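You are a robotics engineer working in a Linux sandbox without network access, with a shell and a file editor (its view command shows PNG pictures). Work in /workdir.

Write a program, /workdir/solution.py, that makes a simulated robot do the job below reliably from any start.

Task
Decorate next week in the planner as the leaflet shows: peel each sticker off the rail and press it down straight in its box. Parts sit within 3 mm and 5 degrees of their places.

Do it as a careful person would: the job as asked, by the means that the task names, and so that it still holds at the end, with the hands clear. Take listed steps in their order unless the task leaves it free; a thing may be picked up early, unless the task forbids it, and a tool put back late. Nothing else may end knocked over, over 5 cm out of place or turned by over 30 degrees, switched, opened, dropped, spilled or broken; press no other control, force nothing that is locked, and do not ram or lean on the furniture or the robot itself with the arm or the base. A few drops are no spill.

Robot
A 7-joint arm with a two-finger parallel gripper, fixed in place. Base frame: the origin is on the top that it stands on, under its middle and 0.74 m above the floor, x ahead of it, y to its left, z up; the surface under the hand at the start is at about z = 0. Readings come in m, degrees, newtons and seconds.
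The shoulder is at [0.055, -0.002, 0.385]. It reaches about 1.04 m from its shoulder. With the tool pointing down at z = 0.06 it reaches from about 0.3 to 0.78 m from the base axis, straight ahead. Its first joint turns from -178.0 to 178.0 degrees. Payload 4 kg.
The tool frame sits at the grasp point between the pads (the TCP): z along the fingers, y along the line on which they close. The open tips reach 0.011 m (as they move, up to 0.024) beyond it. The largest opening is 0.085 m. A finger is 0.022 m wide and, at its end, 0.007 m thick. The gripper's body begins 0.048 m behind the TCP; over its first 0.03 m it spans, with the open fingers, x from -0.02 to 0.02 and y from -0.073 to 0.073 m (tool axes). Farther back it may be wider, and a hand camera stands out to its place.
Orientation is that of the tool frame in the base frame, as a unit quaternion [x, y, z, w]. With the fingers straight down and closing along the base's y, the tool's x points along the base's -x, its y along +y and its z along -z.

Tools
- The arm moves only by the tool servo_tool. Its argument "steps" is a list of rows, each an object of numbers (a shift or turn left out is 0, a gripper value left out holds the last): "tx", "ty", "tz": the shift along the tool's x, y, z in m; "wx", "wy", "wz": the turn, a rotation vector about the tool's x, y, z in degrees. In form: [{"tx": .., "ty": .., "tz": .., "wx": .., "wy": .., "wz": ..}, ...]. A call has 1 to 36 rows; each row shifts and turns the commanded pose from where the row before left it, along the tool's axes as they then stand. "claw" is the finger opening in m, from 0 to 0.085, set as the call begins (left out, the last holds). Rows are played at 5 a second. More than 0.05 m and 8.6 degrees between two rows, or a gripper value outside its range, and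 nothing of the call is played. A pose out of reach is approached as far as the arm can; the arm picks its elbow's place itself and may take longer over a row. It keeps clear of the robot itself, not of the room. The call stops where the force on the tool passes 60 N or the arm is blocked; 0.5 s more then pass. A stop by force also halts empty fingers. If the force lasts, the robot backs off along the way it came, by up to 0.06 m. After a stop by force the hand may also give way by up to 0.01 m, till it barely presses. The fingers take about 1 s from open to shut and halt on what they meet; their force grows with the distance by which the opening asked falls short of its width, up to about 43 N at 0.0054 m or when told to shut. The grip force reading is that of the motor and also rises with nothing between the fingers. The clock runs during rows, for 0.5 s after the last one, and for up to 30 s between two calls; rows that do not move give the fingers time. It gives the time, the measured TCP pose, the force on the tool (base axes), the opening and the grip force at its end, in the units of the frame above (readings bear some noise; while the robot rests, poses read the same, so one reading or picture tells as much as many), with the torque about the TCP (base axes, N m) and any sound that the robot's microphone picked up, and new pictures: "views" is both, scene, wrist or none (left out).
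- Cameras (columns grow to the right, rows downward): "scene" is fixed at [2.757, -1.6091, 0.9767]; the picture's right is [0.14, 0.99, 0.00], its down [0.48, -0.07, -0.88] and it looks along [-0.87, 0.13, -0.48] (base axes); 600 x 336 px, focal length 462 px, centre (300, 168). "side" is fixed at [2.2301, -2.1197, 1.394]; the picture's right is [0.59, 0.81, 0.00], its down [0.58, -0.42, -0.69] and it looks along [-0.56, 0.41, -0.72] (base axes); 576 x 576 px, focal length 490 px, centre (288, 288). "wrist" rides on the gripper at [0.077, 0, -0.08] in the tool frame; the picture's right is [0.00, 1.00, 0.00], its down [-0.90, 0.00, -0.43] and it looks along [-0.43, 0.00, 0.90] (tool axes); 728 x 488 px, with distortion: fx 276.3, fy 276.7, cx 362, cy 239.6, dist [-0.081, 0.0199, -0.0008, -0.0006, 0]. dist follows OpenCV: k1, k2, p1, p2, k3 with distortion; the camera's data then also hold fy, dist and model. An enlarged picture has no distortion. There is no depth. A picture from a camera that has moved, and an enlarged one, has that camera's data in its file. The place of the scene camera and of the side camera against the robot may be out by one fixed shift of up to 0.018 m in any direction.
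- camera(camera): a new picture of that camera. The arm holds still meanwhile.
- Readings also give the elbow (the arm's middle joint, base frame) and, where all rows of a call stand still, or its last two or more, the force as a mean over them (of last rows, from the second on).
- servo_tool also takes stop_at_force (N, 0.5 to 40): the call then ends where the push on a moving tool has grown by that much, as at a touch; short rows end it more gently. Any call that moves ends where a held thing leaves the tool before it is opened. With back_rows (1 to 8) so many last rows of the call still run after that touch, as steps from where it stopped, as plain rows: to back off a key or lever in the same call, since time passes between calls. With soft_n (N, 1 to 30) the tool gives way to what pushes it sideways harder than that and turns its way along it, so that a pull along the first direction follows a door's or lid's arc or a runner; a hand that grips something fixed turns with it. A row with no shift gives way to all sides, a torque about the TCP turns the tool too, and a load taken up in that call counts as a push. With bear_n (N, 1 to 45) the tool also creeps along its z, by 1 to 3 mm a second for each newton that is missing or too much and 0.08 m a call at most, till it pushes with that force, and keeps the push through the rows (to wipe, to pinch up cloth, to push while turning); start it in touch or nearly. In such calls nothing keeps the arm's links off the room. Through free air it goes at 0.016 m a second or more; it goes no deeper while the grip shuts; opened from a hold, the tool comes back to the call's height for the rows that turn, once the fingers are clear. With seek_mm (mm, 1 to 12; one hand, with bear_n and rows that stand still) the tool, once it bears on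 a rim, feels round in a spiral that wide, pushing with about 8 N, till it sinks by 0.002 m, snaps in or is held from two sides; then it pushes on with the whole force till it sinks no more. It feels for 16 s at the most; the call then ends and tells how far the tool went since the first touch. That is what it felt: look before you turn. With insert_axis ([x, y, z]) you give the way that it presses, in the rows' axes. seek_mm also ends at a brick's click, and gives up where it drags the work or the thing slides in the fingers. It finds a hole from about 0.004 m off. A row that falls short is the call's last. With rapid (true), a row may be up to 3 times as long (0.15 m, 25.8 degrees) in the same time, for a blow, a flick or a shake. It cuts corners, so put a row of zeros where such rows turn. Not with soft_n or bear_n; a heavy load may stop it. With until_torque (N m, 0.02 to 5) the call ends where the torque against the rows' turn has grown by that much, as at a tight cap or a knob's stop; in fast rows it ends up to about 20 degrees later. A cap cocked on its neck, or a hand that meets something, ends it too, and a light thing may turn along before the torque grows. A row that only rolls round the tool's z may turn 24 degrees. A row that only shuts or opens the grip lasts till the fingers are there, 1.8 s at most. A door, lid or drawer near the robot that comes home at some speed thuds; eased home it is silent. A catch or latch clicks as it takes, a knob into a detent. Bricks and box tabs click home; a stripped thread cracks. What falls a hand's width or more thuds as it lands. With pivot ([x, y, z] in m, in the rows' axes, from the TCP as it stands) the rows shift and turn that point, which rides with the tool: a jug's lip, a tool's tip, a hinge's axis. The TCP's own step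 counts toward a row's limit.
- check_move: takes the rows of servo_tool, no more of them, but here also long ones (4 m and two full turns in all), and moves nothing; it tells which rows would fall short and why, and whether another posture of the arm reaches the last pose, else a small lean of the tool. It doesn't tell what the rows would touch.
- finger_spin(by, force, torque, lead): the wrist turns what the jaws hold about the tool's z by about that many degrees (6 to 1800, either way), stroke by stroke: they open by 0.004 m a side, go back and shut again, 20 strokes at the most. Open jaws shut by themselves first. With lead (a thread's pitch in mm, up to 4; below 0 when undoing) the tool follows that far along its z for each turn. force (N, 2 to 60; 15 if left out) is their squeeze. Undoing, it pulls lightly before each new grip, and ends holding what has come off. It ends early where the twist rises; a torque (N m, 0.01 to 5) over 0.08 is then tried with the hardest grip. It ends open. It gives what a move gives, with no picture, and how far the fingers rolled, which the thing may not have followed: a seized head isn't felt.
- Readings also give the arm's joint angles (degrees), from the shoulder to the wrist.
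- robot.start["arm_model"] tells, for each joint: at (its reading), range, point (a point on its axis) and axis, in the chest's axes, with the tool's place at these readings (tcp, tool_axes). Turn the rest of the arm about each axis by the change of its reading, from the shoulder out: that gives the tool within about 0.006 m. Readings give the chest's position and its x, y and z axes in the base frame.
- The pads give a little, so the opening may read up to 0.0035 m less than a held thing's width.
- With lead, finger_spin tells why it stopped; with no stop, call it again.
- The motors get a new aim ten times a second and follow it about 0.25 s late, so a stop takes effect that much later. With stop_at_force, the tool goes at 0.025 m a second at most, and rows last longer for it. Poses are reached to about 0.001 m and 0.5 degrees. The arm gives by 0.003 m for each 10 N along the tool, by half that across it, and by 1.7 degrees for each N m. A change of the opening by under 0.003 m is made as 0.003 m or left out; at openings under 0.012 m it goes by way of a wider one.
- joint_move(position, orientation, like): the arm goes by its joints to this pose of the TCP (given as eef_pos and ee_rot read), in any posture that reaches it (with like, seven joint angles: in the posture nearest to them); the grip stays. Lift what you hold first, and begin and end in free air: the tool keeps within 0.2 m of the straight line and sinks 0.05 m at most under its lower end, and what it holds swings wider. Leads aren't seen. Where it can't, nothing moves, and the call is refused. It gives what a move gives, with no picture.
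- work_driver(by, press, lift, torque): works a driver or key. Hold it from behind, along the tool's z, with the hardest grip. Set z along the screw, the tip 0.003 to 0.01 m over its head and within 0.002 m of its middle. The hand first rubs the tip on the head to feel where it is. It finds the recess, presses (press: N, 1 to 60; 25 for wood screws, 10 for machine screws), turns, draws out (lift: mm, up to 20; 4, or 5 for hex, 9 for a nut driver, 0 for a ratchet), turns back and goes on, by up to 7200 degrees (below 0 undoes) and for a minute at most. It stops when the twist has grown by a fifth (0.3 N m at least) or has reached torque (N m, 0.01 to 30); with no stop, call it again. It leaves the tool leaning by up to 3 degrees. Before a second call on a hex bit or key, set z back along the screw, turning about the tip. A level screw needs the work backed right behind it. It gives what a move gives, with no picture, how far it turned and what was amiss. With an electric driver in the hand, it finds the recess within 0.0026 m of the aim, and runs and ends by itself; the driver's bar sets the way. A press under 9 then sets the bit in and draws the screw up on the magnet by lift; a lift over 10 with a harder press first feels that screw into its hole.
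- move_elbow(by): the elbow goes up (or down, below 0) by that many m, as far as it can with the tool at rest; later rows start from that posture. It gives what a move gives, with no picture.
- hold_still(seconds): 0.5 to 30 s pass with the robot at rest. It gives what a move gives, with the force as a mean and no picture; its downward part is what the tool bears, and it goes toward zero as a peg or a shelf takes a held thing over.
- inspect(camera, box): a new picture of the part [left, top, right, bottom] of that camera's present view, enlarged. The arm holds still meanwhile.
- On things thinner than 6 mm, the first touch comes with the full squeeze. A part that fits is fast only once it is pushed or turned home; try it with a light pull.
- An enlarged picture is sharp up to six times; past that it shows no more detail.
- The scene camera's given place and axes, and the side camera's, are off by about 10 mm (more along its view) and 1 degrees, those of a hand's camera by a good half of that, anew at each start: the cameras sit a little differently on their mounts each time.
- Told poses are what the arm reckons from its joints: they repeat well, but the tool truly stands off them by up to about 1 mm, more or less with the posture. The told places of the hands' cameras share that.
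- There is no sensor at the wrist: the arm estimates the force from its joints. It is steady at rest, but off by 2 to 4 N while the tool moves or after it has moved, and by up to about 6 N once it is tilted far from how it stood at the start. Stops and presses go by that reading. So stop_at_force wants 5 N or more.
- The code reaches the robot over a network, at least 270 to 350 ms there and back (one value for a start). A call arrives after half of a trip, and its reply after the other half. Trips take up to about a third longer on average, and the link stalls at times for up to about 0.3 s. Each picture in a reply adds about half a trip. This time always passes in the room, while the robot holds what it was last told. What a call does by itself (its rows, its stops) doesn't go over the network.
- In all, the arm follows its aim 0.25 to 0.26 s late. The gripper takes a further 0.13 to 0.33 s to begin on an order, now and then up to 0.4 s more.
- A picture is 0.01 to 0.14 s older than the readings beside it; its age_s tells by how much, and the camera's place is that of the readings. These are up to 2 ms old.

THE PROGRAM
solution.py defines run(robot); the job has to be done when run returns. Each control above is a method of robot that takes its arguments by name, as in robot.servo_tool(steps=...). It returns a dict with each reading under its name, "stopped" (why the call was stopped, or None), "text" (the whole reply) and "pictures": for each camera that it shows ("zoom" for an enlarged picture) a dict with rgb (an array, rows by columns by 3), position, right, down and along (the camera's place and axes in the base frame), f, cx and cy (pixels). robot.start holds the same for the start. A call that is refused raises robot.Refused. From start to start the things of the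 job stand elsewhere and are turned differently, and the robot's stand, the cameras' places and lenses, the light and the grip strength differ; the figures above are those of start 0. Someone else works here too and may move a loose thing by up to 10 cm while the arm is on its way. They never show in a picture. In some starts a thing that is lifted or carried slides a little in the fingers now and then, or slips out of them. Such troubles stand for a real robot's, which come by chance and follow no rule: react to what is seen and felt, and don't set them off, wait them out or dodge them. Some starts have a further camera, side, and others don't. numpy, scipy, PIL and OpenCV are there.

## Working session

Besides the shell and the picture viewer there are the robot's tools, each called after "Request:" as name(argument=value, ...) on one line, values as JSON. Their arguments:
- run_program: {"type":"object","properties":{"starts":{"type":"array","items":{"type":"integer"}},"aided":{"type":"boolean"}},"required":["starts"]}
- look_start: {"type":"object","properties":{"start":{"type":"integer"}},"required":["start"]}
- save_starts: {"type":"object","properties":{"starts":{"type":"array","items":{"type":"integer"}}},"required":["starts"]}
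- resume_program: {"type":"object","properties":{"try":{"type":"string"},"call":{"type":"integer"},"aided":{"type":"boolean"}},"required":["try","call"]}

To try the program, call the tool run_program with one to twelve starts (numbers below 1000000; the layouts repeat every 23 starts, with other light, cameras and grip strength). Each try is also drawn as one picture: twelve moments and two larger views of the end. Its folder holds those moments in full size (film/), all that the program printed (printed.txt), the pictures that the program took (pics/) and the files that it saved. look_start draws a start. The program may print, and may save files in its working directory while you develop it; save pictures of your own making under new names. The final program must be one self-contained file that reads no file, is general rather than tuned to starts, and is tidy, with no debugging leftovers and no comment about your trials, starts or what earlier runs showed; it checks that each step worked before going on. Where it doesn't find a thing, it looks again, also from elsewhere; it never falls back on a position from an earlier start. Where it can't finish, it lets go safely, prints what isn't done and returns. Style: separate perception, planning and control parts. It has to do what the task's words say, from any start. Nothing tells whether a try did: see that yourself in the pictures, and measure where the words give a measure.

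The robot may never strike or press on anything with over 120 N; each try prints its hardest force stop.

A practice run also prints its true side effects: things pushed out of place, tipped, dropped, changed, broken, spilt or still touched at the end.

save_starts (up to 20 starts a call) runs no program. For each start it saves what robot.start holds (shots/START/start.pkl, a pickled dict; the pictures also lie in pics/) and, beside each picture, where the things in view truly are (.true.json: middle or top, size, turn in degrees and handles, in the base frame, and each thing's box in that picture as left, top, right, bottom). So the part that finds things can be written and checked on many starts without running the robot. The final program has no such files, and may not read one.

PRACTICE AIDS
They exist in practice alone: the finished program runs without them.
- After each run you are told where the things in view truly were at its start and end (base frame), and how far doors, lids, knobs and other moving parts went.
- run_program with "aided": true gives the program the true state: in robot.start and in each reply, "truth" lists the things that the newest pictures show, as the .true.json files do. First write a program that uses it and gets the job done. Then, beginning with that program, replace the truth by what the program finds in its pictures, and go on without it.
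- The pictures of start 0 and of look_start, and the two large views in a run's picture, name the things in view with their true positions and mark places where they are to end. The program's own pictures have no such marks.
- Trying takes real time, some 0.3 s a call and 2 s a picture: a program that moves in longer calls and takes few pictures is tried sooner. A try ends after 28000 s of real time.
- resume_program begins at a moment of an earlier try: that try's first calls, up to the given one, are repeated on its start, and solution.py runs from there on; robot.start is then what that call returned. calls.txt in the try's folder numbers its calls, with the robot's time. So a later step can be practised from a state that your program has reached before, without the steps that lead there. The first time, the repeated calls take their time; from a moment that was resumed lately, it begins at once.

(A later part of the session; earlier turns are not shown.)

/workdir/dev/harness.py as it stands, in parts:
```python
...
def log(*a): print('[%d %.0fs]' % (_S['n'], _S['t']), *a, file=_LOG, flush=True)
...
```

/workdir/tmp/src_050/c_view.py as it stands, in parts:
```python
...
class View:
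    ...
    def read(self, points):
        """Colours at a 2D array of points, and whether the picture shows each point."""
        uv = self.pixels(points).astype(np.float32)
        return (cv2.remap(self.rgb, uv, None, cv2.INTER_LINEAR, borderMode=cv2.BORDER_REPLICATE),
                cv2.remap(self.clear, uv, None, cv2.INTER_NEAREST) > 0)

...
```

```bash
cd /workdir; cat > tmp/lz.py <<'E'
import glob,re,numpy as np
R=[]
for d in sorted(glob.glob('runs/0[345][0-9]_*')):
    if d[5:8] not in('046','050','051','052'): continue
    for p in open(d+'/log.txt').read().split('=====')[1:]:
        s=re.search(r'seat0 \S+ \((\S+) (\S+) .*? pg \((\S+) (\S+) (\S+) .*?lag (\S+)',p); m=re.search(r'plan (-?\d+)/(-?\d+)',p)
        if s: R.append((float(s[5]),float(s[6]),{0:float(s[2]),90:-float(s[1]),-90:float(s[1])}[int(m[1])],int(m[2])))
R=np.array(R); print(len(R),'z pct',np.percentile(R[:,0],[1,10,50,90,99]),'corr z/lag',np.corrcoef(R[:,0],R[:,1])[0,1],'corr fwd/lag',np.corrcoef(R[:,2],R[:,1])[0,1], 'fwd',R[:,2].mean(),R[:,2].std())
print(np.linalg.lstsq(np.c_[R[:,0],R[:,2],np.ones(len(R))],R[:,1],rcond=None)[0])
E
python3 tmp/lz.py; cat src/a_head.py src/b_things.py src/c_view.py
```

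```text
128 z pct [-0.4  -0.2   0.15  0.5   0.7 ] corr z/lag -0.024603453716313808 corr fwd/lag 0.06643116507794856 fwd -0.6117187500000001 1.1539755395581128
[-0.05607568  0.03939602  0.41631612]
"""Decorate the planner as the leaflet shows.

The file has four parts: geometry and what is known of the things, perception (pictures to places),
planning (places to tool poses) and control (moves, checks and the job itself).
All lengths are in metres, all angles in degrees unless a name says otherwise.
"""
import itertools
from contextlib import suppress
from dataclasses import dataclass

import cv2
import numpy as np
from scipy.optimize import least_squares, linear_sum_assignment
from scipy.spatial.transform import Rotation


# ======================================================================================================
# Geometry
# ======================================================================================================

def frame(rotation, origin=(0.0, 0.0, 0.0)):
    pose = np.eye(4)
    pose[:3, :3] = rotation
    pose[:3, 3] = origin
    return pose


def shift(x=0.0, y=0.0, z=0.0):
    return frame(np.eye(3), (x, y, z))


def turn(axis, degrees):
    i, j = {"x": (1, 2), "y": (2, 0), "z": (0, 1)}[axis]
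    cos, sin = np.cos(np.radians(degrees)), np.sin(np.radians(degrees))
    pose = np.eye(4)
    pose[i, i], pose[i, j], pose[j, i], pose[j, j] = cos, -sin, sin, cos
    return pose


def level(x, y, z, yaw):
    return shift(x, y, z) @ turn("z", yaw)


def nudge(values):
    """A frame from a shift and a rotation vector (radians)."""
    return frame(Rotation.from_rotvec(values[3:6]).as_matrix(), values[:3])


def inverse(pose):
    return frame(pose[:3, :3].T, -pose[:3, :3].T @ pose[:3, 3])


def apply(pose, points):
    return np.asarray(points, float) @ pose[:3, :3].T + pose[:3, 3]


def yaw_of(pose):
    return float(np.degrees(np.arctan2(pose[1, 0], pose[0, 0])))


def apart(a, b):
    """Distance and angle between two frames."""
    angle = Rotation.from_matrix(a[:3, :3].T @ b[:3, :3]).magnitude()
    return float(np.linalg.norm(a[:3, 3] - b[:3, 3])), float(np.degrees(angle))


def within(error, bounds):
    """Whether a small frame stays within a (distance, angle) of no change at all."""
    return bool(np.all(np.less(apart(np.eye(4), error), bounds)))


def flattened(pose, height):
    return level(*pose[:2, 3], height, yaw_of(pose))


def between(a, b, share):
    rotation = Rotation.from_matrix(a[:3, :3].T @ b[:3, :3]).as_rotvec() * share
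    return frame(a[:3, :3] @ Rotation.from_rotvec(rotation).as_matrix(), a[:3, 3] + (b[:3, 3] - a[:3, 3]) * share)


def subdivide(start, goals, step, angle):
    """Poses along straight lines through the goals, at most a step and an angle apart."""
    poses = []
    for goal in goals:
        distance, rotation = apart(start, goal)
        count = max(1, int(np.ceil(max(distance / step, rotation / angle))))
        poses += [between(start, goal, (i + 1) / count) for i in range(count)]
        start = goal
    return poses


def inside(points, size):
    """Which points lie over a rectangle of this size around the origin."""
    return (np.abs(points[..., :2]) < np.divide(size, 2)).all(-1)


def plane_grid(half_x, half_y, pitch):
    """Points of the plane z = 0 around its origin, laid out as the pixels of an upright picture."""
    columns, rows = round(half_x / pitch), round(half_y / pitch)
    x, y = np.meshgrid(np.arange(-columns, columns + 1) * pitch, np.arange(rows, -rows - 1, -1) * pitch)
    return np.stack([x, y, np.zeros_like(x)], -1)


# ======================================================================================================
# What is known of the things
# ======================================================================================================

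# The planner's frame lies on the open pages, at the middle of the spiral, with y toward the headings.
PAGE_HEIGHT = 0.020
PAGES_HALF = (0.187, 0.113)
SPIRAL_HALF_WIDTH, SPIRAL_RISE = 0.016, 0.018
MAT_HALF_LENGTH = 0.36
COLUMNS = (-0.1645, -0.1240, -0.0835, -0.0430, 0.0430, 0.0835, 0.1240, 0.1645)
HEADINGS = ("NOTES", "MON", "TUE", "WED", "THU", "FRI", "SAT", "SUN")
ROWS = (0.0643, 0.0103, -0.0437)
STRIP_ROW = -0.0899
TALL, WIDE, SMALL = (0.038, 0.048), (0.078, 0.032), (0.038, 0.032)

# The rail's frame lies on its top, at the middle of its front edge. The planner lies loose before it.
RAIL_FROM_PLANNER = shift(0.0, 0.160, 0.059)
RAIL_HALF_LENGTH, RAIL_DEPTH = 0.345, 0.04

# The leaflet's frame lies on its face, at the middle of the pictured planner.
LEAFLET_LEAN, LEAFLET_MIDDLE_HEIGHT, LEAFLET_SCALE = 60.0, 0.128, 1.037
LEAFLET_BEHIND_RAIL = 0.22

# The fingers' shut ends lie this far beyond the TCP.
TIP_REACH = 0.024
PAD_HALF_WIDTH = 0.011


@dataclass(frozen=True)
class Box:
    name: str
    x: float
    y: float
    size: tuple

    @property
    def place(self):
        return shift(self.x, self.y)

    @property
    def outline(self):
        """Half the width and height of the printed outline."""
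        return self.size[0] / 2 + (0.00065 if self.size == WIDE else 0.0004), self.size[1] / 2 + 0.0003

    def covers(self, points, margin=0.0):
        return inside(points - (self.x, self.y, 0), np.add(self.size, 2 * margin))


@dataclass(eq=False)
class Sticker:
    size: tuple
    place: np.ndarray  # where it sits, in the rail's frame
    look: np.ndarray  # its face, with white paper as the measure of brightness
    box: Box = None


BOXES = [Box(f"{heading} row {row + 1}", x, y, TALL)
         for heading, x in zip(HEADINGS, COLUMNS) for row, y in enumerate(ROWS)]
BOXES += [Box(f"{HEADINGS[i]}-{HEADINGS[i + 1]} strip", (COLUMNS[i] + COLUMNS[i + 1]) / 2, STRIP_ROW, WIDE) for i in (1, 4, 6)]
BOXES += [Box("WED strip", COLUMNS[3], STRIP_ROW, SMALL)]


def gripper_blocks(opening):
    """The gripper as convex blocks, each given by its corners in the tool frame."""
    g = opening / 2
    sections = [  # per block: (z, half size in x, inner y, outer y) at its two ends
        [(TIP_REACH, 0.011, g, g + 0.0068), (-0.014, 0.011, g, g + 0.0068)],
        [(0.020, 0.0075, g, g + 0.0125), (-0.022, 0.0135, g, g + 0.016)],
        [(-0.012, 0.0195, g, g + 0.012), (-0.070, 0.0195, 0.0, g / 3 + 0.022)],
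        [(-0.018, 0.0135, g + 0.010, g + 0.031), (-0.066, 0.0135, 0.02, g / 2 + 0.064)],
        [(-0.066, 0.0135, 0.0, g / 3 + 0.064), (-0.077, 0.0135, 0.0, g / 3 + 0.063)],
        [(-0.077, 0.0195, 0.0, 0.058), (-0.095, 0.0195, 0.0, 0.04)],
    ]
    return [np.array([(sx * half, side * y, z) for z, half, inner, outer in ends for sx in (-1, 1) for y in (inner, outer)])
            for ends in sections for side in (-1, 1)]


# ======================================================================================================
# Perception
# ======================================================================================================

class Mount:
    """How the wrist camera truly sits against its told place."""

    def __init__(self):
        self.values = np.zeros(6)

    @property
    def error(self):
        return nudge(self.values)


class View:
    """A picture that can be read at points in space."""

    def __init__(self, picture, mount=None, tool=None, opening=0.0):
        self.rgb = np.asarray(picture["rgb"], np.float32)
        u, _, vt = np.linalg.svd(np.column_stack([picture["right"], picture["down"], picture["along"]]))
        self.told = frame(u @ vt, picture["position"])
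        self.focal = np.array([picture["f"], picture.get("fy", picture["f"])], float)
        self.centre = np.array([picture["cx"], picture["cy"]], float)
        self.distortion = np.array(picture.get("dist", np.zeros(5)), float)
        self.mount = mount or Mount()
        self.tool = tool
        self.clear = self._clear_of_gripper(opening)

    @property
    def pose(self):
        return self.told @ self.mount.error

    def pixels(self, points):
        local = apply(inverse(self.pose), points)
        depth = np.maximum(local[..., 2], 1e-3)
        x, y = np.clip(local[..., 0] / depth, -4, 4), np.clip(local[..., 1] / depth, -4, 4)
        k1, k2, p1, p2, k3 = self.distortion
        r2 = x * x + y * y
        gain = 1 + r2 * (k1 + r2 * (k2 + r2 * k3))
        bent = np.stack([x * gain + 2 * p1 * x * y + p2 * (r2 + 2 * x * x),
                         y * gain + p1 * (r2 + 2 * y * y) + 2 * p2 * x * y], -1)
        return np.where(local[..., 2:] > 1e-3, bent * self.focal + self.centre, -1e4)

    def read(self, points):
        """Colours at a 2D array of points, and whether the picture shows each point."""
        uv = self.pixels(points).astype(np.float32)
        return (cv2.remap(self.rgb, uv, None, cv2.INTER_LINEAR, borderMode=cv2.BORDER_REPLICATE),
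                cv2.remap(self.clear, uv, None, cv2.INTER_NEAREST) > 0)

    def pixel_size(self, points):
        return np.linalg.norm(np.asarray(points) - self.pose[:3, 3], axis=-1) / self.focal[0]

    def slant_pixel_size(self, points):
        """How far a pixel stretches over a level surface at these points."""
        rays = np.asarray(points) - self.pose[:3, 3]
        return self.pixel_size(points) * np.linalg.norm(rays, axis=-1) / np.abs(rays[..., 2])

    def _clear_of_gripper(self, opening):
        """The gripper hides what its pads may cover, and what looks black where the rest of it may be."""
        def widened(mask, share):
            size = 2 * round(self.focal[0] * share) + 1
            return cv2.dilate(mask.astype(np.uint8), np.ones((size, size), np.uint8))

        def outline(blocks):
            mask = np.zeros(self.rgb.shape[:2], np.uint8)
            for block in blocks:
                uv = self.pixels(apply(self.tool, np.linspace(block[:, None], block[None], 9).reshape(-1, 3)))
                uv = uv[np.linalg.norm(uv - self.centre, axis=1) < 3 * self.focal[0]]  # not what is beside or behind the lens
                if len(uv):
                    cv2.fillConvexPoly(mask, cv2.convexHull(np.round(uv).astype(np.int32)), 1)
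            return widened(mask, 0.015 if self.mount.values.any() else 0.05)

        hidden = np.zeros(self.rgb.shape[:2], np.uint8)
        if self.tool is not None:
            blocks = gripper_blocks(opening)
            black = cv2.blur(self.rgb, (3, 3)).max(-1) < 0.36 * np.percentile(self.rgb, 97)
            hidden = outline(blocks[:2]) | outline(blocks) & widened(black, 0.007)
        hidden[:2], hidden[-2:], hidden[:, :2], hidden[:, -2:] = 1, 1, 1, 1
        return 1 - hidden
```

```bash
cd /workdir; cat src/f_arm.py; sed -n '1,32p;175,375p' src/i_job.py
```

```text
# ======================================================================================================
# Planning
# ======================================================================================================

class ArmModel:
    """The arm's kinematics. Postures are in degrees."""

    def __init__(self, start):
        model, axes = start["arm_model"], np.array(start["chest axes"]).T
        self.home = np.array(model["at"], float)
        self.limits = np.array(model["range"], float)
        self.points = np.array(model["point"]) @ axes.T + start["chest position"]
        self.axes = np.array(model["axis"]) @ axes.T
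        self.axes /= np.linalg.norm(self.axes, axis=1)[:, None]
        self.tool = frame(Rotation.from_quat(start["ee_rot"]).as_matrix(), start["eef_pos"])
        self.shoulder, elbow, wrist = self.points[[1, 3, 5]]
        self.upper_arm, self.forearm = np.linalg.norm(elbow - self.shoulder), np.linalg.norm(wrist - elbow)
        self.wrist_in_tool = apply(inverse(self.tool), wrist)

    def forward(self, posture):
        """The tool's frame, and a point on each joint's axis with its direction."""
        steps = Rotation.from_rotvec(self.axes * (posture - self.home)[:, None], degrees=True).as_matrix()
        rotation, origin, points, axes = np.eye(3), np.zeros(3), np.zeros((7, 3)), np.zeros((7, 3))
        for i, step in enumerate(steps):
            points[i], axes[i] = rotation @ self.points[i] + origin, rotation @ self.axes[i]
            rotation = rotation @ step
            origin = points[i] - rotation @ self.points[i]
        return frame(rotation, origin) @ self.tool, points, axes

    def solve(self, goal, posture):
        """The posture near the given one that reaches a goal, whatever the joints' ranges; or None."""
        for _ in range(40):
            tool, points, axes = self.forward(posture)
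            error = np.r_[goal[:3, 3] - tool[:3, 3], 0.3 * Rotation.from_matrix(goal[:3, :3] @ tool[:3, :3].T).as_rotvec()]
            if np.linalg.norm(error) < 5e-4:
                return posture
            jacobian = np.vstack([np.cross(axes, tool[:3, 3] - points).T, 0.3 * axes.T])
            step = jacobian.T @ np.linalg.solve(jacobian @ jacobian.T + 1e-4 * np.eye(6), error)
            posture = posture + np.degrees(step * min(1, 0.5 / np.abs(step).max()))
        return None

    def elbow_bend(self, goal):
        a, b = self.upper_arm, self.forearm
        span = np.linalg.norm(apply(goal, self.wrist_in_tool) - self.shoulder)
        return float(np.degrees(np.arccos(np.clip((span * span - a * a - b * b) / (2 * a * b), -1, 1))))

    def reach_strain(self, goal):
        """The strain that a pose puts on the elbow, however the other joints stand."""
        bend = self.elbow_bend(goal)
        return max(0.0, (40 - bend) / 22, (bend - self.limits[3, 1] + 20) / 16)

    def postures(self, goal):
        """The two postures with the elbow up that reach a goal, one for each way of the wrist."""
        if self.reach_strain(goal) > 1:
            return []
        wrist = apply(goal, self.wrist_in_tool) - self.shoulder
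        a, b, c = self.upper_arm, self.forearm, np.linalg.norm(wrist)
        lean = np.arccos(wrist[2] / c) - np.arccos((a * a + c * c - b * b) / (2 * a * c))
        posture = np.array([np.degrees(np.arctan2(wrist[1], wrist[0])), np.degrees(lean), 0, self.elbow_bend(goal), 0, 0, 0])
        for _ in range(2):  # aim the tool by the wrist's three joints
            tool, _, axes = self.forward(posture)
            along, across = np.sign(axes[6] @ tool[:3, 2]) * goal[:3, 2], np.cross(axes[5], axes[4])
            posture[4] += np.degrees(np.arctan2(along @ np.cross(axes[4], across), along @ across))
            posture[5] = np.degrees(np.arccos(np.clip(along @ axes[4], -1, 1)))
            tool, _, axes = self.forward(posture)
            posture[6] += np.degrees(np.arctan2(np.cross(tool[:3, 0], goal[:3, 0]) @ axes[6], tool[:3, 0] @ goal[:3, 0]))
        posture = self.solve(goal, posture)
        if posture is None:
            return []
        flipped = posture * (1, 1, 1, 1, 1, -1, 1) + (0, 0, 0, 0, 180, 0, 180)
        return [(way + 180) % 360 - 180 for way in (posture, flipped)]

    def strain(self, posture):
        """0 for an easy posture, 1 for one that is as near to a joint's end as is wise."""
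        room = np.minimum(posture - self.limits[:, 0], self.limits[:, 1] - posture).min()
        return max(0.0, (20 - room) / 16, (40 - posture[3]) / 22, 0.3 * (1 - abs(posture[5]) / 20))


class Room:
    """What the arm must keep clear of, as boxes."""

    # Spheres (x, y, z, radius) in the tool frame around the gripper's body, the wrist and the camera.
    BULK = np.array([(0, 0, -0.11, 0.045), (0, 0, -0.15, 0.048), (0, 0, -0.2, 0.052), (0, 0, -0.26, 0.055),
                     (0.075, -0.03, -0.095, 0.025), (0.075, 0.03, -0.095, 0.025), (0.06, 0, -0.14, 0.045)])
    LEAFLET_TOP = 0.28

    def __init__(self, model, page=None, rail=None, stickers=()):
        self.model = model
        base = shift(*(model.points[0, :2] - (0.06, 0)))
        spans = [(base, (-0.1, -0.135, 0), (0.125, 0.216, 0.105)),  # the robot's stand
                 (base, (-0.08, 0.13, 0), (-0.01, 0.2, 1.5)),  # the post on it
                 (base, (-1, -2, 0), (-0.16, 2, 2))]  # the wall behind it
        if page is None:
            spans.append((np.eye(4), (-2, -2, -1), (2, 2, self.LEAFLET_TOP)))
        else:
            spans += [(page, (-2, -2, -1), (2, 2, -0.003)),
                      (page, (-SPIRAL_HALF_WIDTH, -0.115, -1), (SPIRAL_HALF_WIDTH, 0.115, 0.01)),
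                      (page, (-0.009, -0.115, -1), (0.009, 0.115, SPIRAL_RISE)),
                      (rail, (-RAIL_HALF_LENGTH, 0, -1), (RAIL_HALF_LENGTH, RAIL_DEPTH, 0)),
                      (rail, (-0.36, RAIL_DEPTH + 0.035, -1), (0.36, 0.5, self.LEAFLET_TOP - rail[2, 3])),
                      (rail, (-2, 0.36, -1), (2, 2, 2))]  # the wall behind the leaflet
            spans += [(rail @ sticker.place, (-sticker.size[0] / 2, -sticker.size[1] / 2, -0.002),
                       (sticker.size[0] / 2, sticker.size[1] / 2, 0.002)) for sticker in stickers]
        self.frames = np.array([inverse(pose @ shift(*np.add(low, high) / 2)) for pose, low, high in spans])
        self.halves = np.array([np.subtract(high, low) / 2 for _, low, high in spans])
        self.fingers = {}

    def _distance(self, points):
        local = np.einsum("bij,pj->bpi", self.frames[:, :3, :3], points) + self.frames[:, None, :3, 3]
        beyond = np.abs(local) - self.halves[:, None]
        return (np.linalg.norm(np.maximum(beyond, 0), axis=-1) + np.minimum(beyond.max(-1), 0)).min(0)

    def gap(self, posture, opening=0.0):
        """The least distance between the arm and the room, or between the hand and the arm."""
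        if opening not in self.fingers:
            self.fingers[opening] = np.vstack([np.linspace(block[:4], block[4:], 7).reshape(-1, 3)
                                               for block in gripper_blocks(opening)])
        tool, joints, _ = self.model.forward(posture)
        hand = apply(tool, np.vstack([self.fingers[opening], self.BULK[:, :3]]))
        radii = np.r_[np.zeros(len(self.fingers[opening])), self.BULK[:, 3]]
        links = np.vstack([np.linspace(joints[3], joints[1], 7)[1:5], np.linspace(joints[3], joints[5], 5)])
        trunk = np.vstack([np.linspace(joints[1] - (0, 0, 0.28), joints[1], 6), np.linspace(joints[1], joints[3], 7)])
        own = np.linalg.norm(hand[:, None] - trunk, axis=-1).min(1) - radii - 0.07
        return float(min((self._distance(hand) - radii).min(), self._distance(links).min() - 0.06, own.min()))

    def rate(self, posture, legs, limit=1.0):
        """The greatest strain along straight moves through (goal, opening) legs; infinite if they fail."""
        worst, pose = self.model.strain(posture), self.model.forward(posture)[0]
        for goal, opening in legs:
            for pose in subdivide(pose, [goal], 0.06, 15):
                posture = self.model.solve(pose, posture)
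                if posture is None or self.gap(posture, opening) < 0.001:
                    return np.inf
                worst = max(worst, self.model.strain(posture))
                if worst > limit:
                    return np.inf
        return worst

    def route(self, start, goal):
        """Postures through which the joints can go from one posture to another in free air, or None."""
        def raised(posture, share):
            return posture + share * (np.array([0, 10, 0, 75, 0, 0, 0]) - posture) * (0, 1, 1, 1, 0, 0, 0)

        def sweep(a, b):
            return np.linspace(a, b, 2 + int(np.abs(b - a).max() / 5))

        def detours():
            yield []
            for share in (0.2, 0.4, 0.7, 1.0):
                yield [raised(start, share), raised(goal, share)]
            chance, (low, high) = np.random.default_rng(0), (self.model.limits + (5, -5)).T
            for spread in np.linspace(0.3, 1.0, 300):
                yield [np.clip(raised(end, chance.uniform(0, spread)) + spread * chance.normal(0, (35, 15, 0, 20, 40, 30, 40)), low, high)
                       for end in (start, goal)]

        least = min(0.04, self.gap(start) - 0.004, self.gap(goal) - 0.004)
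        for detour in detours():
            stops = [start, *detour, goal]
            if all(self.gap(posture) > least for posture in itertools.chain(detour, *map(sweep, stops, stops[1:]))):
                return [posture for a, b in zip(stops, stops[1:])
                        for posture in np.linspace(a, b, 2 + int(np.abs(b - a)[:6].max() / 60))[1:]]
        return None


DOWN = np.array([0.0, 0.0, -1.0])


def slanted(pose, heading, slant):
    """A downward direction, slanted toward a heading in the given frame."""
    return (pose @ turn("z", heading) @ turn("y", -slant))[:3, :3] @ DOWN


class Job:
    SAFE_HEIGHT = 0.42
    GUARD_FORCE = 12.0
    SEAT_GIVE, DAB_GIVE = 0.0018, 0.006  # how far the arm gives: about 4 N and 12 N
    SEAT_FOLLOW = 0.004  # how much deeper it aims as the fingers open
    CORRECTION = 0.7  # the share of a seen error that the next try makes up for
    EARLY_TOUCH = 0.001  # a give of the arm which tells that a hovering sticker hangs lower than it should
    # How far a sticker may lie off, as distance and angle: to be seated (try by try), to stay as the fingers open,
    # to stay as they part, and to be done.
    SEATED = [(0.0012 + 0.0001 * i, 2.5 + 0.15 * i) for i in range(6)]
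    STAYING, PARTING, DONE, ANYHOW = (0.0023, 3.5), (0.0027, 4.2), (0.003, 5.0), (1.0, 180.0)
    LOOSE_TURN = 2.2  # a sticker that turns by more as the fingers part does not stick to the page

    def __init__(self, robot):
        self.hand = Hand(robot)
        self.failures = (Trouble, robot.Refused)
        self.start_views = [View(picture, None, self.hand.pose if name == "wrist" else None, self.hand.opening)
                            for name, picture in robot.start["pictures"].items()]
        self.page = self.rail = None
        self.pictured = {}  # the leaflet's faces by box
        self.on_rail, self.on_page = [], []
        self.results = {}  # by box: how far its sticker lies from it
            hand.rise(0.18)
        if not hand.holds:
            raise Trouble("the fingers are empty")
        self.on_rail.remove(sticker)
        return plan

    def roll_up(self, hold, place, tilt, height):
        """Roll a held sticker off what it lies on."""
        path = hold.rolling(place, tilt) + hold.seating(place, tilt)
        self.hand.move([pose for pose in path[::-1] if pose[2, 3] > self.hand.pose[2, 3]] + [hold.hanging(place, tilt, height)], 0.006)

    def track(self, view, sticker):
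        """The planner's frame in a view from near a sticker's box."""
        page = track_planner(view, self.page, self.filled + [sticker.box])
        if page is None:
            raise Trouble("the planner is not where it was")
        self.page = flattened(page, self.page[2, 3])
        return page

    def locate(self, view, sticker, part, expected=np.eye(4)):
        """The frame of a sticker's box in a view, and the sticker's frame against it."""
        page = self.track(view, sticker)
        error = offset_in_box(view, page, sticker, self.filled, part, expected)
        if error is None:
            raise Trouble("it is not seen in its box")
        return page @ sticker.box.place, error

    def measure(self, sticker, part=everything, expected=np.eye(4)):
        """Look how a sticker lies against its box."""
        return self.locate(self.hand.look(), sticker, part, expected)[1]

    def let_go(self, sticker, hold, place, tilt, bounds):
        """Seat the sticker, open the fingers and draw them off its end, step by step and for as long as it stays
        in its box. Return None if it is let go, else how it lies."""
        hand, seat = self.hand, hold.pose(place, tilt)
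        hand.press([seat], seat, self.SEAT_GIVE)
        hand.grip(hold.LOOSE, self.SEAT_FOLLOW)  # pushing on as they open keeps the sticker from springing up
        loose = self.measure(sticker, hold.lying)
        if not within(loose, np.maximum(bounds, self.STAYING)):
            return loose
        hand.grip(hold.PARTED, -self.SEAT_FOLLOW)
        view = hand.look()
        box, parted = self.locate(view, sticker, hold.lying, loose)
        if not within(parted, np.maximum(bounds, self.PARTING)):
            return parted
        if bounds in self.SEATED[:-2] and (apart(loose, parted)[1] > self.LOOSE_TURN
                                           or hold.AJAR[0] <= seen_middle_slope(view, box @ parted, sticker, hold) <= hold.AJAR[1]):
            return parted
        ease, away, above = hold.leaving(place, tilt, hand.pose[2, 3] - seat[2, 3])
        hand.follow([ease], 0.002)
        eased = self.measure(sticker, hold.lying, parted)
        if not within(eased, np.maximum(bounds, self.DONE)):
            return eased
        hand.follow([away], 0.003)
        hand.move([above])
        return None

    def take_back(self, hold, place, tilt):
        """Shut the fingers on a sticker's end again, if they have parted."""
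        if self.hand.opening > hold.LOOSE / 2:
            self.hand.follow([hold.pose(place, tilt, up=0.0015)], 0.004)
            self.hand.grip(0.0)

    def lay(self, sticker, plan, all_bounds):
        """Roll the held sticker into its box, and again till it stays within the bounds of that try when it is
        let go. If it never does, the fingers keep it."""
        hand, hold, tilt = self.hand, plan.hold, plan.lay_tilt
        wanted = hold.outward(-hold.SHORT)
        hand.move([hold.hanging(self.page @ sticker.box.place, tilt, 0.08)], 0.045)
        self.track(hand.look(), sticker)
        place = self.page @ sticker.box.place @ inverse(hold.slack(plan.pick_tilt))
        hand.move([hold.hanging(place, tilt, 0.006)] + hold.rolling(place, tilt)[:1])
        try:
            hand.follow(hold.rolling(place, tilt) + hold.seating(place, tilt), 0.006)
            for bounds in all_bounds:
                early = hand.give if hand.give > self.EARLY_TOUCH else 0.0
                error = self.measure(sticker, hold.lying, wanted)
                if within(inverse(wanted) @ error, bounds):
                    error = self.let_go(sticker, hold, place, tilt, bounds)
                    if error is None:
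                        return
                correction = inverse(between(np.eye(4), inverse(wanted) @ error, self.CORRECTION)) @ hold.outward(-hold.CREEP)
                better = inverse(self.page) @ place @ correction
                self.take_back(hold, place, tilt)
                if not hand.holds:
                    raise Trouble("it has left the fingers")
                place = shift(z=early) @ place
                hand.move(hold.seating(place, tilt)[::-1] + hold.rolling(place, tilt)[:3:-1], 0.003)
                self.track(hand.look(), sticker)
                place = shift(z=early) @ self.page @ better
                hand.follow(hold.rolling(place, tilt)[4:] + hold.seating(place, tilt), 0.004)
            raise Trouble("it does not stay in its box")
        except self.failures:
            self.take_back(hold, place, tilt)
            self.roll_up(hold, place, tilt, 0.08)
            raise

    def put_in_box(self, sticker, plan):
        """Lay the held sticker, starting over while it is still in the fingers. The last try lets it go however it lies."""
        for attempt, all_bounds in enumerate([self.SEATED] * 3 + [self.SEATED + [self.ANYHOW]]):
            try:
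                if attempt:
                    plan = self.return_to_box(sticker, plan)
                self.lay(sticker, plan, all_bounds)
            except self.failures as trouble:
                print(f"{sticker.box.name}: {trouble}")
            self.hand.grip(0.0)
            if not self.hand.holds:
                return
        raise Trouble(f"the sticker for {sticker.box.name} stays in the fingers")

    def return_to_box(self, sticker, former):
        """Find the planner anew and bring the held sticker over its box; return the plan for laying it."""
        self.get_bearings()
        room = self.room()
        plans = [(cost, plan) for cost, plan in plans_for(sticker.size, [(0.0, former.hold)]) if plan.pick_tilt == former.pick_tilt]
        plan = plan_sticker(room, self.hand.posture, None, self.page @ sticker.box.place, plans)
        if plan is None:
            raise Trouble("the arm has no way to lay it")
        self.hand.travel(room, plan.posture)
        return plan

    def press_down(self, sticker, hold):
        """Press each piece of the lying sticker with the shut fingers, and see where it ends."""
        hand, room = self.hand, self.room()
        posture = plan_dabs(room, hand.posture, hold, self.page @ sticker.box.place)
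        if posture is None:
            raise Trouble("the arm cannot press it")
        hand.travel(room, posture)
        lookout, error = hand.aim, self.measure(sticker)
        dabs = [dab_pose(lookout[:3, :3], point) for point in apply(self.page @ sticker.box.place @ error, hold.dab_points())]
        hand.move([shift(z=0.02) @ dabs[0], shift(z=0.005) @ dabs[0]])
        hand.press([], dabs[0], self.DAB_GIVE, 0.003)
        for last, dab in zip(dabs, dabs[1:]):
            hand.press([shift(z=0.005) @ last, shift(z=0.005) @ dab], dab, self.DAB_GIVE)
        hand.move([dabs[-1], shift(z=0.02) @ dabs[-1], lookout])
        self.results[sticker.box] = self.measure(sticker)

    def make_fast(self, sticker, hold):
        for attempt in range(3):
            try:
                if attempt:
                    self.get_bearings()
                return self.press_down(sticker, hold)
            except self.failures as trouble:
                print(f"{sticker.box.name}: {trouble}")

    # ------------------------------------------------------------------------------------------- all stickers

    def decorate(self):
        """Do the tall stickers first, as they are in the way of the fingers that take the wide ones."""
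        self.survey()
        failed, tried = dict.fromkeys(self.pictured, 0), {box: [] for box in self.pictured}
        while waiting := [sticker for sticker in self.on_rail if sticker.box and failed[sticker.box] < 4]:
            sticker = min(waiting, key=lambda sticker: failed[sticker.box] + 1.5 * (sticker.size == WIDE))
            try:
                plan = self.peel(sticker, tried[sticker.box])
            except self.failures as trouble:
                print(f"{sticker.box.name}: {trouble}")
                failed[sticker.box] += 1
                self.get_bearings()
                self.study_rail()
                continue
            self.put_in_box(sticker, plan)
            self.on_page.append(sticker)
            self.make_fast(sticker, plan.hold)

    def stand_clear(self):
        self.hand.grip(0.04)
        self.hand.rise(0.25)

    def report(self):
        undone = [box.name for box in self.pictured if box not in self.results or not within(self.results[box], self.DONE)]
        if not self.pictured:
            print("Not done: no sticker is placed.")
        else:
            print("Not done: " + ", ".join(undone) if undone else f"Done: all {len(self.pictured)} stickers are in their boxes.")


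def run(robot):
    job = Job(robot)
    for step in (job.decorate, job.stand_clear):
        try:
            step()
        except job.failures as trouble:
            print("Stopped:", trouble)
    job.report()
```

```bash
cd /workdir; ls src; wc -l src/*; cat src/i_job.py
```

```text
a_head.py
b_things.py
build.sh
c_view.py
d_search.py
e_find.py
f_arm.py
g_plan.py
h_hand.py
i_job.py
  101 src/a_head.py
   77 src/b_things.py
    5 src/build.sh
   82 src/c_view.py
  234 src/d_search.py
  334 src/e_find.py
  164 src/f_arm.py
  223 src/g_plan.py
  130 src/h_hand.py
  361 src/i_job.py
 1711 total


DOWN = np.array([0.0, 0.0, -1.0])


def slanted(pose, heading, slant):
    """A downward direction, slanted toward a heading in the given frame."""
    return (pose @ turn("z", heading) @ turn("y", -slant))[:3, :3] @ DOWN


class Job:
    SAFE_HEIGHT = 0.42
    GUARD_FORCE = 12.0
    SEAT_GIVE, DAB_GIVE = 0.0018, 0.006  # how far the arm gives: about 4 N and 12 N
    SEAT_FOLLOW = 0.004  # how much deeper it aims as the fingers open
    CORRECTION = 0.7  # the share of a seen error that the next try makes up for
    EARLY_TOUCH = 0.001  # a give of the arm which tells that a hovering sticker hangs lower than it should
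    # How far a sticker may lie off, as distance and angle: to be seated (try by try), to stay as the fingers open,
    # to stay as they part, and to be done.
    SEATED = [(0.0012 + 0.0001 * i, 2.5 + 0.15 * i) for i in range(6)]
    STAYING, PARTING, DONE, ANYHOW = (0.0023, 3.5), (0.0027, 4.2), (0.003, 5.0), (1.0, 180.0)
    LOOSE_TURN = 2.2  # a sticker that turns by more as the fingers part does not stick to the page

    def __init__(self, robot):
        self.hand = Hand(robot)
        self.failures = (Trouble, robot.Refused)
        self.start_views = [View(picture, None, self.hand.pose if name == "wrist" else None, self.hand.opening)
                            for name, picture in robot.start["pictures"].items()]
        self.page = self.rail = None
        self.pictured = {}  # the leaflet's faces by box
        self.on_rail, self.on_page = [], []
        self.results = {}  # by box: how far its sticker lies from it

    @property
    def filled(self):
        return [sticker.box for sticker in self.on_page]

    def room(self, without=None):
        return Room(self.hand.model, self.page, self.rail, [sticker for sticker in self.on_rail if sticker is not without])

    def view_from(self, point, distance, direction, across=None, near=None, span=None):
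        """Take the camera to see a point and look; None if the arm cannot."""
        room = self.room()
        posture = plan_view(room, self.hand.posture if near is None else near, point, distance, direction, across)
        if posture is None:
            return None
        try:
            self.hand.travel(room, posture)
        except Trouble:
            return None
        return self.hand.look() if span is None else self.hand.look(point, span)

    # -------------------------------------------------------------------------------------------- survey

    def search_spots(self):
        """Frames over which to look for the planner, the likeliest first."""
        if self.page is not None:
            yield from [self.page @ level(x, y, 0, yaw) for x, y, yaw in ((0, 0.04, 0), (0.1, 0, 20), (-0.1, 0, -20), (0, 0.1, 45))]
            return
        yield from likely_planners(self.start_views, 0.75)
        for heading in (0, 45, -45):  # look out from over the robot's own stand, as walls may be near
            ahead = turn("z", heading) @ shift(0.55, 0, PAGE_HEIGHT)
            yield from likely_planners([self.view_from(ahead[:3, 3], 0.6, slanted(ahead, 0, 25), ahead[:3, 1])], 0.6)

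    def overlooks(self):
        """Views from high above in which the planner is found."""
        self.hand.rise(self.SAFE_HEIGHT if self.page is None else 0.2)
        for spot in self.search_spots():
            view = self.view_from(spot[:3, 3], 0.5, DOWN, spot[:3, 0])
            page = view and spot_planner(view, spot[:2, 3], self.filled)
            if page is not None:
                self.page = flattened(page, PAGE_HEIGHT if self.page is None else self.page[2, 3])
                yield view

    def calibrate_camera(self):
        """Learn how the wrist camera sits from views of the pages from several sides."""
        for attempt in range(4):
            if next(self.overlooks(), None) is None:
                raise Trouble("the planner is not found")
            self.rail = self.page @ RAIL_FROM_PLANNER
            views = [self.view_from(self.page[:3, 3], 0.26, slanted(self.page, 144 * i + 18 * attempt, 25), (self.page @ turn("z", 45 * i))[:3, 0])
                     for i in range(5)]
            page = learn_mount(self.hand.mount, [view for view in views if view], self.page)
            if page is not None:
                self.page = page
                return
        raise Trouble("the views of the planner do not agree")

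    def get_bearings(self):
        """Find the planner and the rail anew, as they may have been moved."""
        for view in self.overlooks():
            guess = self.page @ RAIL_FROM_PLANNER
            rail = find_rail(view, guess)
            if rail is None:
                view = self.view_from(guess[:3, 3], 0.45, DOWN, guess[:3, 0])
                rail = view and find_rail(view, guess)
            if rail is not None:
                self.rail = rail
                break
        else:
            raise Trouble("the planner and the rail are not found")
        view = self.view_from(self.page[:3, 3], 0.3, DOWN, self.page[:3, 0])
        page = view and find_planner(view, self.page, self.filled)[0]
        if page is not None:
            self.page = flattened(page, self.page[2, 3])

    def study_leaflet(self, attempt):
        """Read the leaflet; each attempt begins from another side."""
        middle = flattened(self.rail @ shift(0, LEAFLET_BEHIND_RAIL), LEAFLET_MIDDLE_HEIGHT)
        sides = [(0.42, 90, 50), (0.5, 70, 35), (0.5, 110, 35), (0.55, 90, 20)]
        for distance, heading, slant in np.roll(sides, -attempt, 0):
            view = self.view_from(middle[:3, 3], distance, slanted(middle, heading, slant), middle[:3, 0])
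            face = view and find_leaflet(view, self.rail)
            pictured = None if face is None else read_leaflet(view, face)
            if pictured:
                self.pictured = pictured
                return
        raise Trouble("the leaflet cannot be read")

    def study_rail(self):
        """Find the stickers on the rail and their boxes; return whether the two match one to one."""
        wanted = {box: face for box, face in self.pictured.items() if box not in self.filled}
        found, left = [], list(wanted)
        for x, distance in ((-0.17, 0.32), (0.17, 0.32), (0.0, 0.4), (0.26, 0.28), (-0.26, 0.28)):
            view = self.view_from(apply(self.rail, (x, 0, 0)), distance, DOWN, self.rail[:3, 0])
            found += find_stickers(view, self.rail, found) if view else []
            left = assign_boxes(found, wanted)
            if not left:
                break
        self.on_rail = sorted(found, key=lambda sticker: sticker.place[0, 3])
        return not left and all(sticker.box for sticker in found)

    def survey(self):
        self.calibrate_camera()
        for attempt in range(3):
            self.get_bearings()
            self.study_leaflet(attempt)
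            if self.study_rail():
                return

    # ------------------------------------------------------------------------------------------ one sticker

    def peel(self, sticker, tried):
        """Pinch a sticker's end and roll it off the rail; return the plan for it."""
        hand, seat = self.hand, self.rail @ sticker.place
        plan = plan_sticker(self.room(without=sticker), hand.posture, seat, self.page @ sticker.box.place,
                            plans_for(sticker.size, holds_for(sticker.size, tried)))
        if plan is None:
            raise Trouble("the arm has no way to carry it")
        hold, tilt = plan.hold, plan.pick_tilt
        tried.append(hold)
        view = self.view_from(seat[:3, 3], 0.2, DOWN, near=plan.posture, span=0.11)
        source, look = find_on_rail(view, self.rail, sticker) if view else (None, None)
        if source is None:
            raise Trouble("it is not where it was on the rail")
        sticker.look = look
        before = hold.before(source, tilt)
        hand.travel(self.room(), plan.posture)
        try:
            for pose in (shift(z=0.05) @ before, before):
                hand.move([pose], 0.01, stop_at_force=self.GUARD_FORCE, claw=hold.opening(tilt))
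                if not is_on_rail(hand.look(), source, sticker):
                    raise Trouble("it has moved")
            hand.move([hold.around(source, tilt), hold.pose(source, tilt)], 0.004, stop_at_force=self.GUARD_FORCE)
            hand.grip(0.0)
            if hand.opening > 0.003:
                raise Trouble("the fingers do not shut on it")
        except self.failures:
            hand.grip(hold.opening(tilt))
            hand.move([shift(z=max(hand.pose[2, 3] - before[2, 3], 0)) @ before, shift(z=0.05) @ before], 0.01)
            raise
        try:
            self.roll_up(hold, source, tilt, 0.025)
        except self.failures:
            hand.rise(0.18)
        if not hand.holds:
            raise Trouble("the fingers are empty")
        self.on_rail.remove(sticker)
        return plan

    def roll_up(self, hold, place, tilt, height):
        """Roll a held sticker off what it lies on."""
        path = hold.rolling(place, tilt) + hold.seating(place, tilt)
        self.hand.move([pose for pose in path[::-1] if pose[2, 3] > self.hand.pose[2, 3]] + [hold.hanging(place, tilt, height)], 0.006)

    def track(self, view, sticker):
        """The planner's frame in a view from near a sticker's box."""
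        page = track_planner(view, self.page, self.filled + [sticker.box])
        if page is None:
            raise Trouble("the planner is not where it was")
        self.page = flattened(page, self.page[2, 3])
        return page

    def locate(self, view, sticker, part, expected=np.eye(4)):
        """The frame of a sticker's box in a view, and the sticker's frame against it."""
        page = self.track(view, sticker)
        error = offset_in_box(view, page, sticker, self.filled, part, expected)
        if error is None:
            raise Trouble("it is not seen in its box")
        return page @ sticker.box.place, error

    def measure(self, sticker, part=everything, expected=np.eye(4)):
        """Look how a sticker lies against its box."""
        return self.locate(self.hand.look(), sticker, part, expected)[1]

    def let_go(self, sticker, hold, place, tilt, bounds):
        """Seat the sticker, open the fingers and draw them off its end, step by step and for as long as it stays
        in its box. Return None if it is let go, else how it lies."""
        hand, seat = self.hand, hold.pose(place, tilt)
        hand.press([seat], seat, self.SEAT_GIVE)
        hand.grip(hold.LOOSE, self.SEAT_FOLLOW)  # pushing on as they open keeps the sticker from springing up
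        loose = self.measure(sticker, hold.lying)
        if not within(loose, np.maximum(bounds, self.STAYING)):
            return loose
        hand.grip(hold.PARTED, -self.SEAT_FOLLOW)
        view = hand.look()
        box, parted = self.locate(view, sticker, hold.lying, loose)
        if not within(parted, np.maximum(bounds, self.PARTING)):
            return parted
        if bounds in self.SEATED[:-2] and (apart(loose, parted)[1] > self.LOOSE_TURN
                                           or hold.AJAR[0] <= seen_middle_slope(view, box @ parted, sticker, hold) <= hold.AJAR[1]):
            return parted
        ease, away, above = hold.leaving(place, tilt, hand.pose[2, 3] - seat[2, 3])
        hand.follow([ease], 0.002)
        eased = self.measure(sticker, hold.lying, parted)
        if not within(eased, np.maximum(bounds, self.DONE)):
            return eased
        hand.follow([away], 0.003)
        hand.move([above])
        return None

    def take_back(self, hold, place, tilt):
        """Shut the fingers on a sticker's end again, if they have parted."""
        if self.hand.opening > hold.LOOSE / 2:
            self.hand.follow([hold.pose(place, tilt, up=0.0015)], 0.004)
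            self.hand.grip(0.0)

    def lay(self, sticker, plan, all_bounds):
        """Roll the held sticker into its box, and again till it stays within the bounds of that try when it is
        let go. If it never does, the fingers keep it."""
        hand, hold, tilt = self.hand, plan.hold, plan.lay_tilt
        wanted = hold.outward(-hold.SHORT)
        hand.move([hold.hanging(self.page @ sticker.box.place, tilt, 0.08)], 0.045)
        self.track(hand.look(), sticker)
        place = self.page @ sticker.box.place @ inverse(hold.slack(plan.pick_tilt))
        hand.move([hold.hanging(place, tilt, 0.006)] + hold.rolling(place, tilt)[:1])
        try:
            hand.follow(hold.rolling(place, tilt) + hold.seating(place, tilt), 0.006)
            for bounds in all_bounds:
                early = hand.give if hand.give > self.EARLY_TOUCH else 0.0
                error = self.measure(sticker, hold.lying, wanted)
                if within(inverse(wanted) @ error, bounds):
                    error = self.let_go(sticker, hold, place, tilt, bounds)
                    if error is None:
                        return
                correction = inverse(between(np.eye(4), inverse(wanted) @ error, self.CORRECTION)) @ hold.outward(-hold.CREEP)
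                better = inverse(self.page) @ place @ correction
                self.take_back(hold, place, tilt)
                if not hand.holds:
                    raise Trouble("it has left the fingers")
                place = shift(z=early) @ place
                hand.move(hold.seating(place, tilt)[::-1] + hold.rolling(place, tilt)[:3:-1], 0.003)
                self.track(hand.look(), sticker)
                place = shift(z=early) @ self.page @ better
                hand.follow(hold.rolling(place, tilt)[4:] + hold.seating(place, tilt), 0.004)
            raise Trouble("it does not stay in its box")
        except self.failures:
            self.take_back(hold, place, tilt)
            self.roll_up(hold, place, tilt, 0.08)
            raise

    def put_in_box(self, sticker, plan):
        """Lay the held sticker, starting over while it is still in the fingers. The last try lets it go however it lies."""
        for attempt, all_bounds in enumerate([self.SEATED] * 3 + [self.SEATED + [self.ANYHOW]]):
            try:
                if attempt:
                    plan = self.return_to_box(sticker, plan)
                self.lay(sticker, plan, all_bounds)
            except self.failures as trouble:
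                print(f"{sticker.box.name}: {trouble}")
            self.hand.grip(0.0)
            if not self.hand.holds:
                return
        raise Trouble(f"the sticker for {sticker.box.name} stays in the fingers")

    def return_to_box(self, sticker, former):
        """Find the planner anew and bring the held sticker over its box; return the plan for laying it."""
        self.get_bearings()
        room = self.room()
        plans = [(cost, plan) for cost, plan in plans_for(sticker.size, [(0.0, former.hold)]) if plan.pick_tilt == former.pick_tilt]
        plan = plan_sticker(room, self.hand.posture, None, self.page @ sticker.box.place, plans)
        if plan is None:
            raise Trouble("the arm has no way to lay it")
        self.hand.travel(room, plan.posture)
        return plan

    def press_down(self, sticker, hold):
        """Press each piece of the lying sticker with the shut fingers, and see where it ends."""
        hand, room = self.hand, self.room()
        posture = plan_dabs(room, hand.posture, hold, self.page @ sticker.box.place)
        if posture is None:
            raise Trouble("the arm cannot press it")
        hand.travel(room, posture)
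        lookout, error = hand.aim, self.measure(sticker)
        dabs = [dab_pose(lookout[:3, :3], point) for point in apply(self.page @ sticker.box.place @ error, hold.dab_points())]
        hand.move([shift(z=0.02) @ dabs[0], shift(z=0.005) @ dabs[0]])
        hand.press([], dabs[0], self.DAB_GIVE, 0.003)
        for last, dab in zip(dabs, dabs[1:]):
            hand.press([shift(z=0.005) @ last, shift(z=0.005) @ dab], dab, self.DAB_GIVE)
        hand.move([dabs[-1], shift(z=0.02) @ dabs[-1], lookout])
        self.results[sticker.box] = self.measure(sticker)

    def make_fast(self, sticker, hold):
        for attempt in range(3):
            try:
                if attempt:
                    self.get_bearings()
                return self.press_down(sticker, hold)
            except self.failures as trouble:
                print(f"{sticker.box.name}: {trouble}")

    # ------------------------------------------------------------------------------------------- all stickers

    def decorate(self):
        """Do the tall stickers first, as they are in the way of the fingers that take the wide ones."""
        self.survey()
        failed, tried = dict.fromkeys(self.pictured, 0), {box: [] for box in self.pictured}
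        while waiting := [sticker for sticker in self.on_rail if sticker.box and failed[sticker.box] < 4]:
            sticker = min(waiting, key=lambda sticker: failed[sticker.box] + 1.5 * (sticker.size == WIDE))
            try:
                plan = self.peel(sticker, tried[sticker.box])
            except self.failures as trouble:
                print(f"{sticker.box.name}: {trouble}")
                failed[sticker.box] += 1
                self.get_bearings()
                self.study_rail()
                continue
            self.put_in_box(sticker, plan)
            self.on_page.append(sticker)
            self.make_fast(sticker, plan.hold)

    def stand_clear(self):
        self.hand.grip(0.04)
        self.hand.rise(0.25)

    def report(self):
        undone = [box.name for box in self.pictured if box not in self.results or not within(self.results[box], self.DONE)]
        if not self.pictured:
            print("Not done: no sticker is placed.")
        else:
            print("Not done: " + ", ".join(undone) if undone else f"Done: all {len(self.pictured)} stickers are in their boxes.")


def run(robot):
    job = Job(robot)
    for step in (job.decorate, job.stand_clear):
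        try:
            step()
        except job.failures as trouble:
            print("Stopped:", trouble)
    job.report()
```

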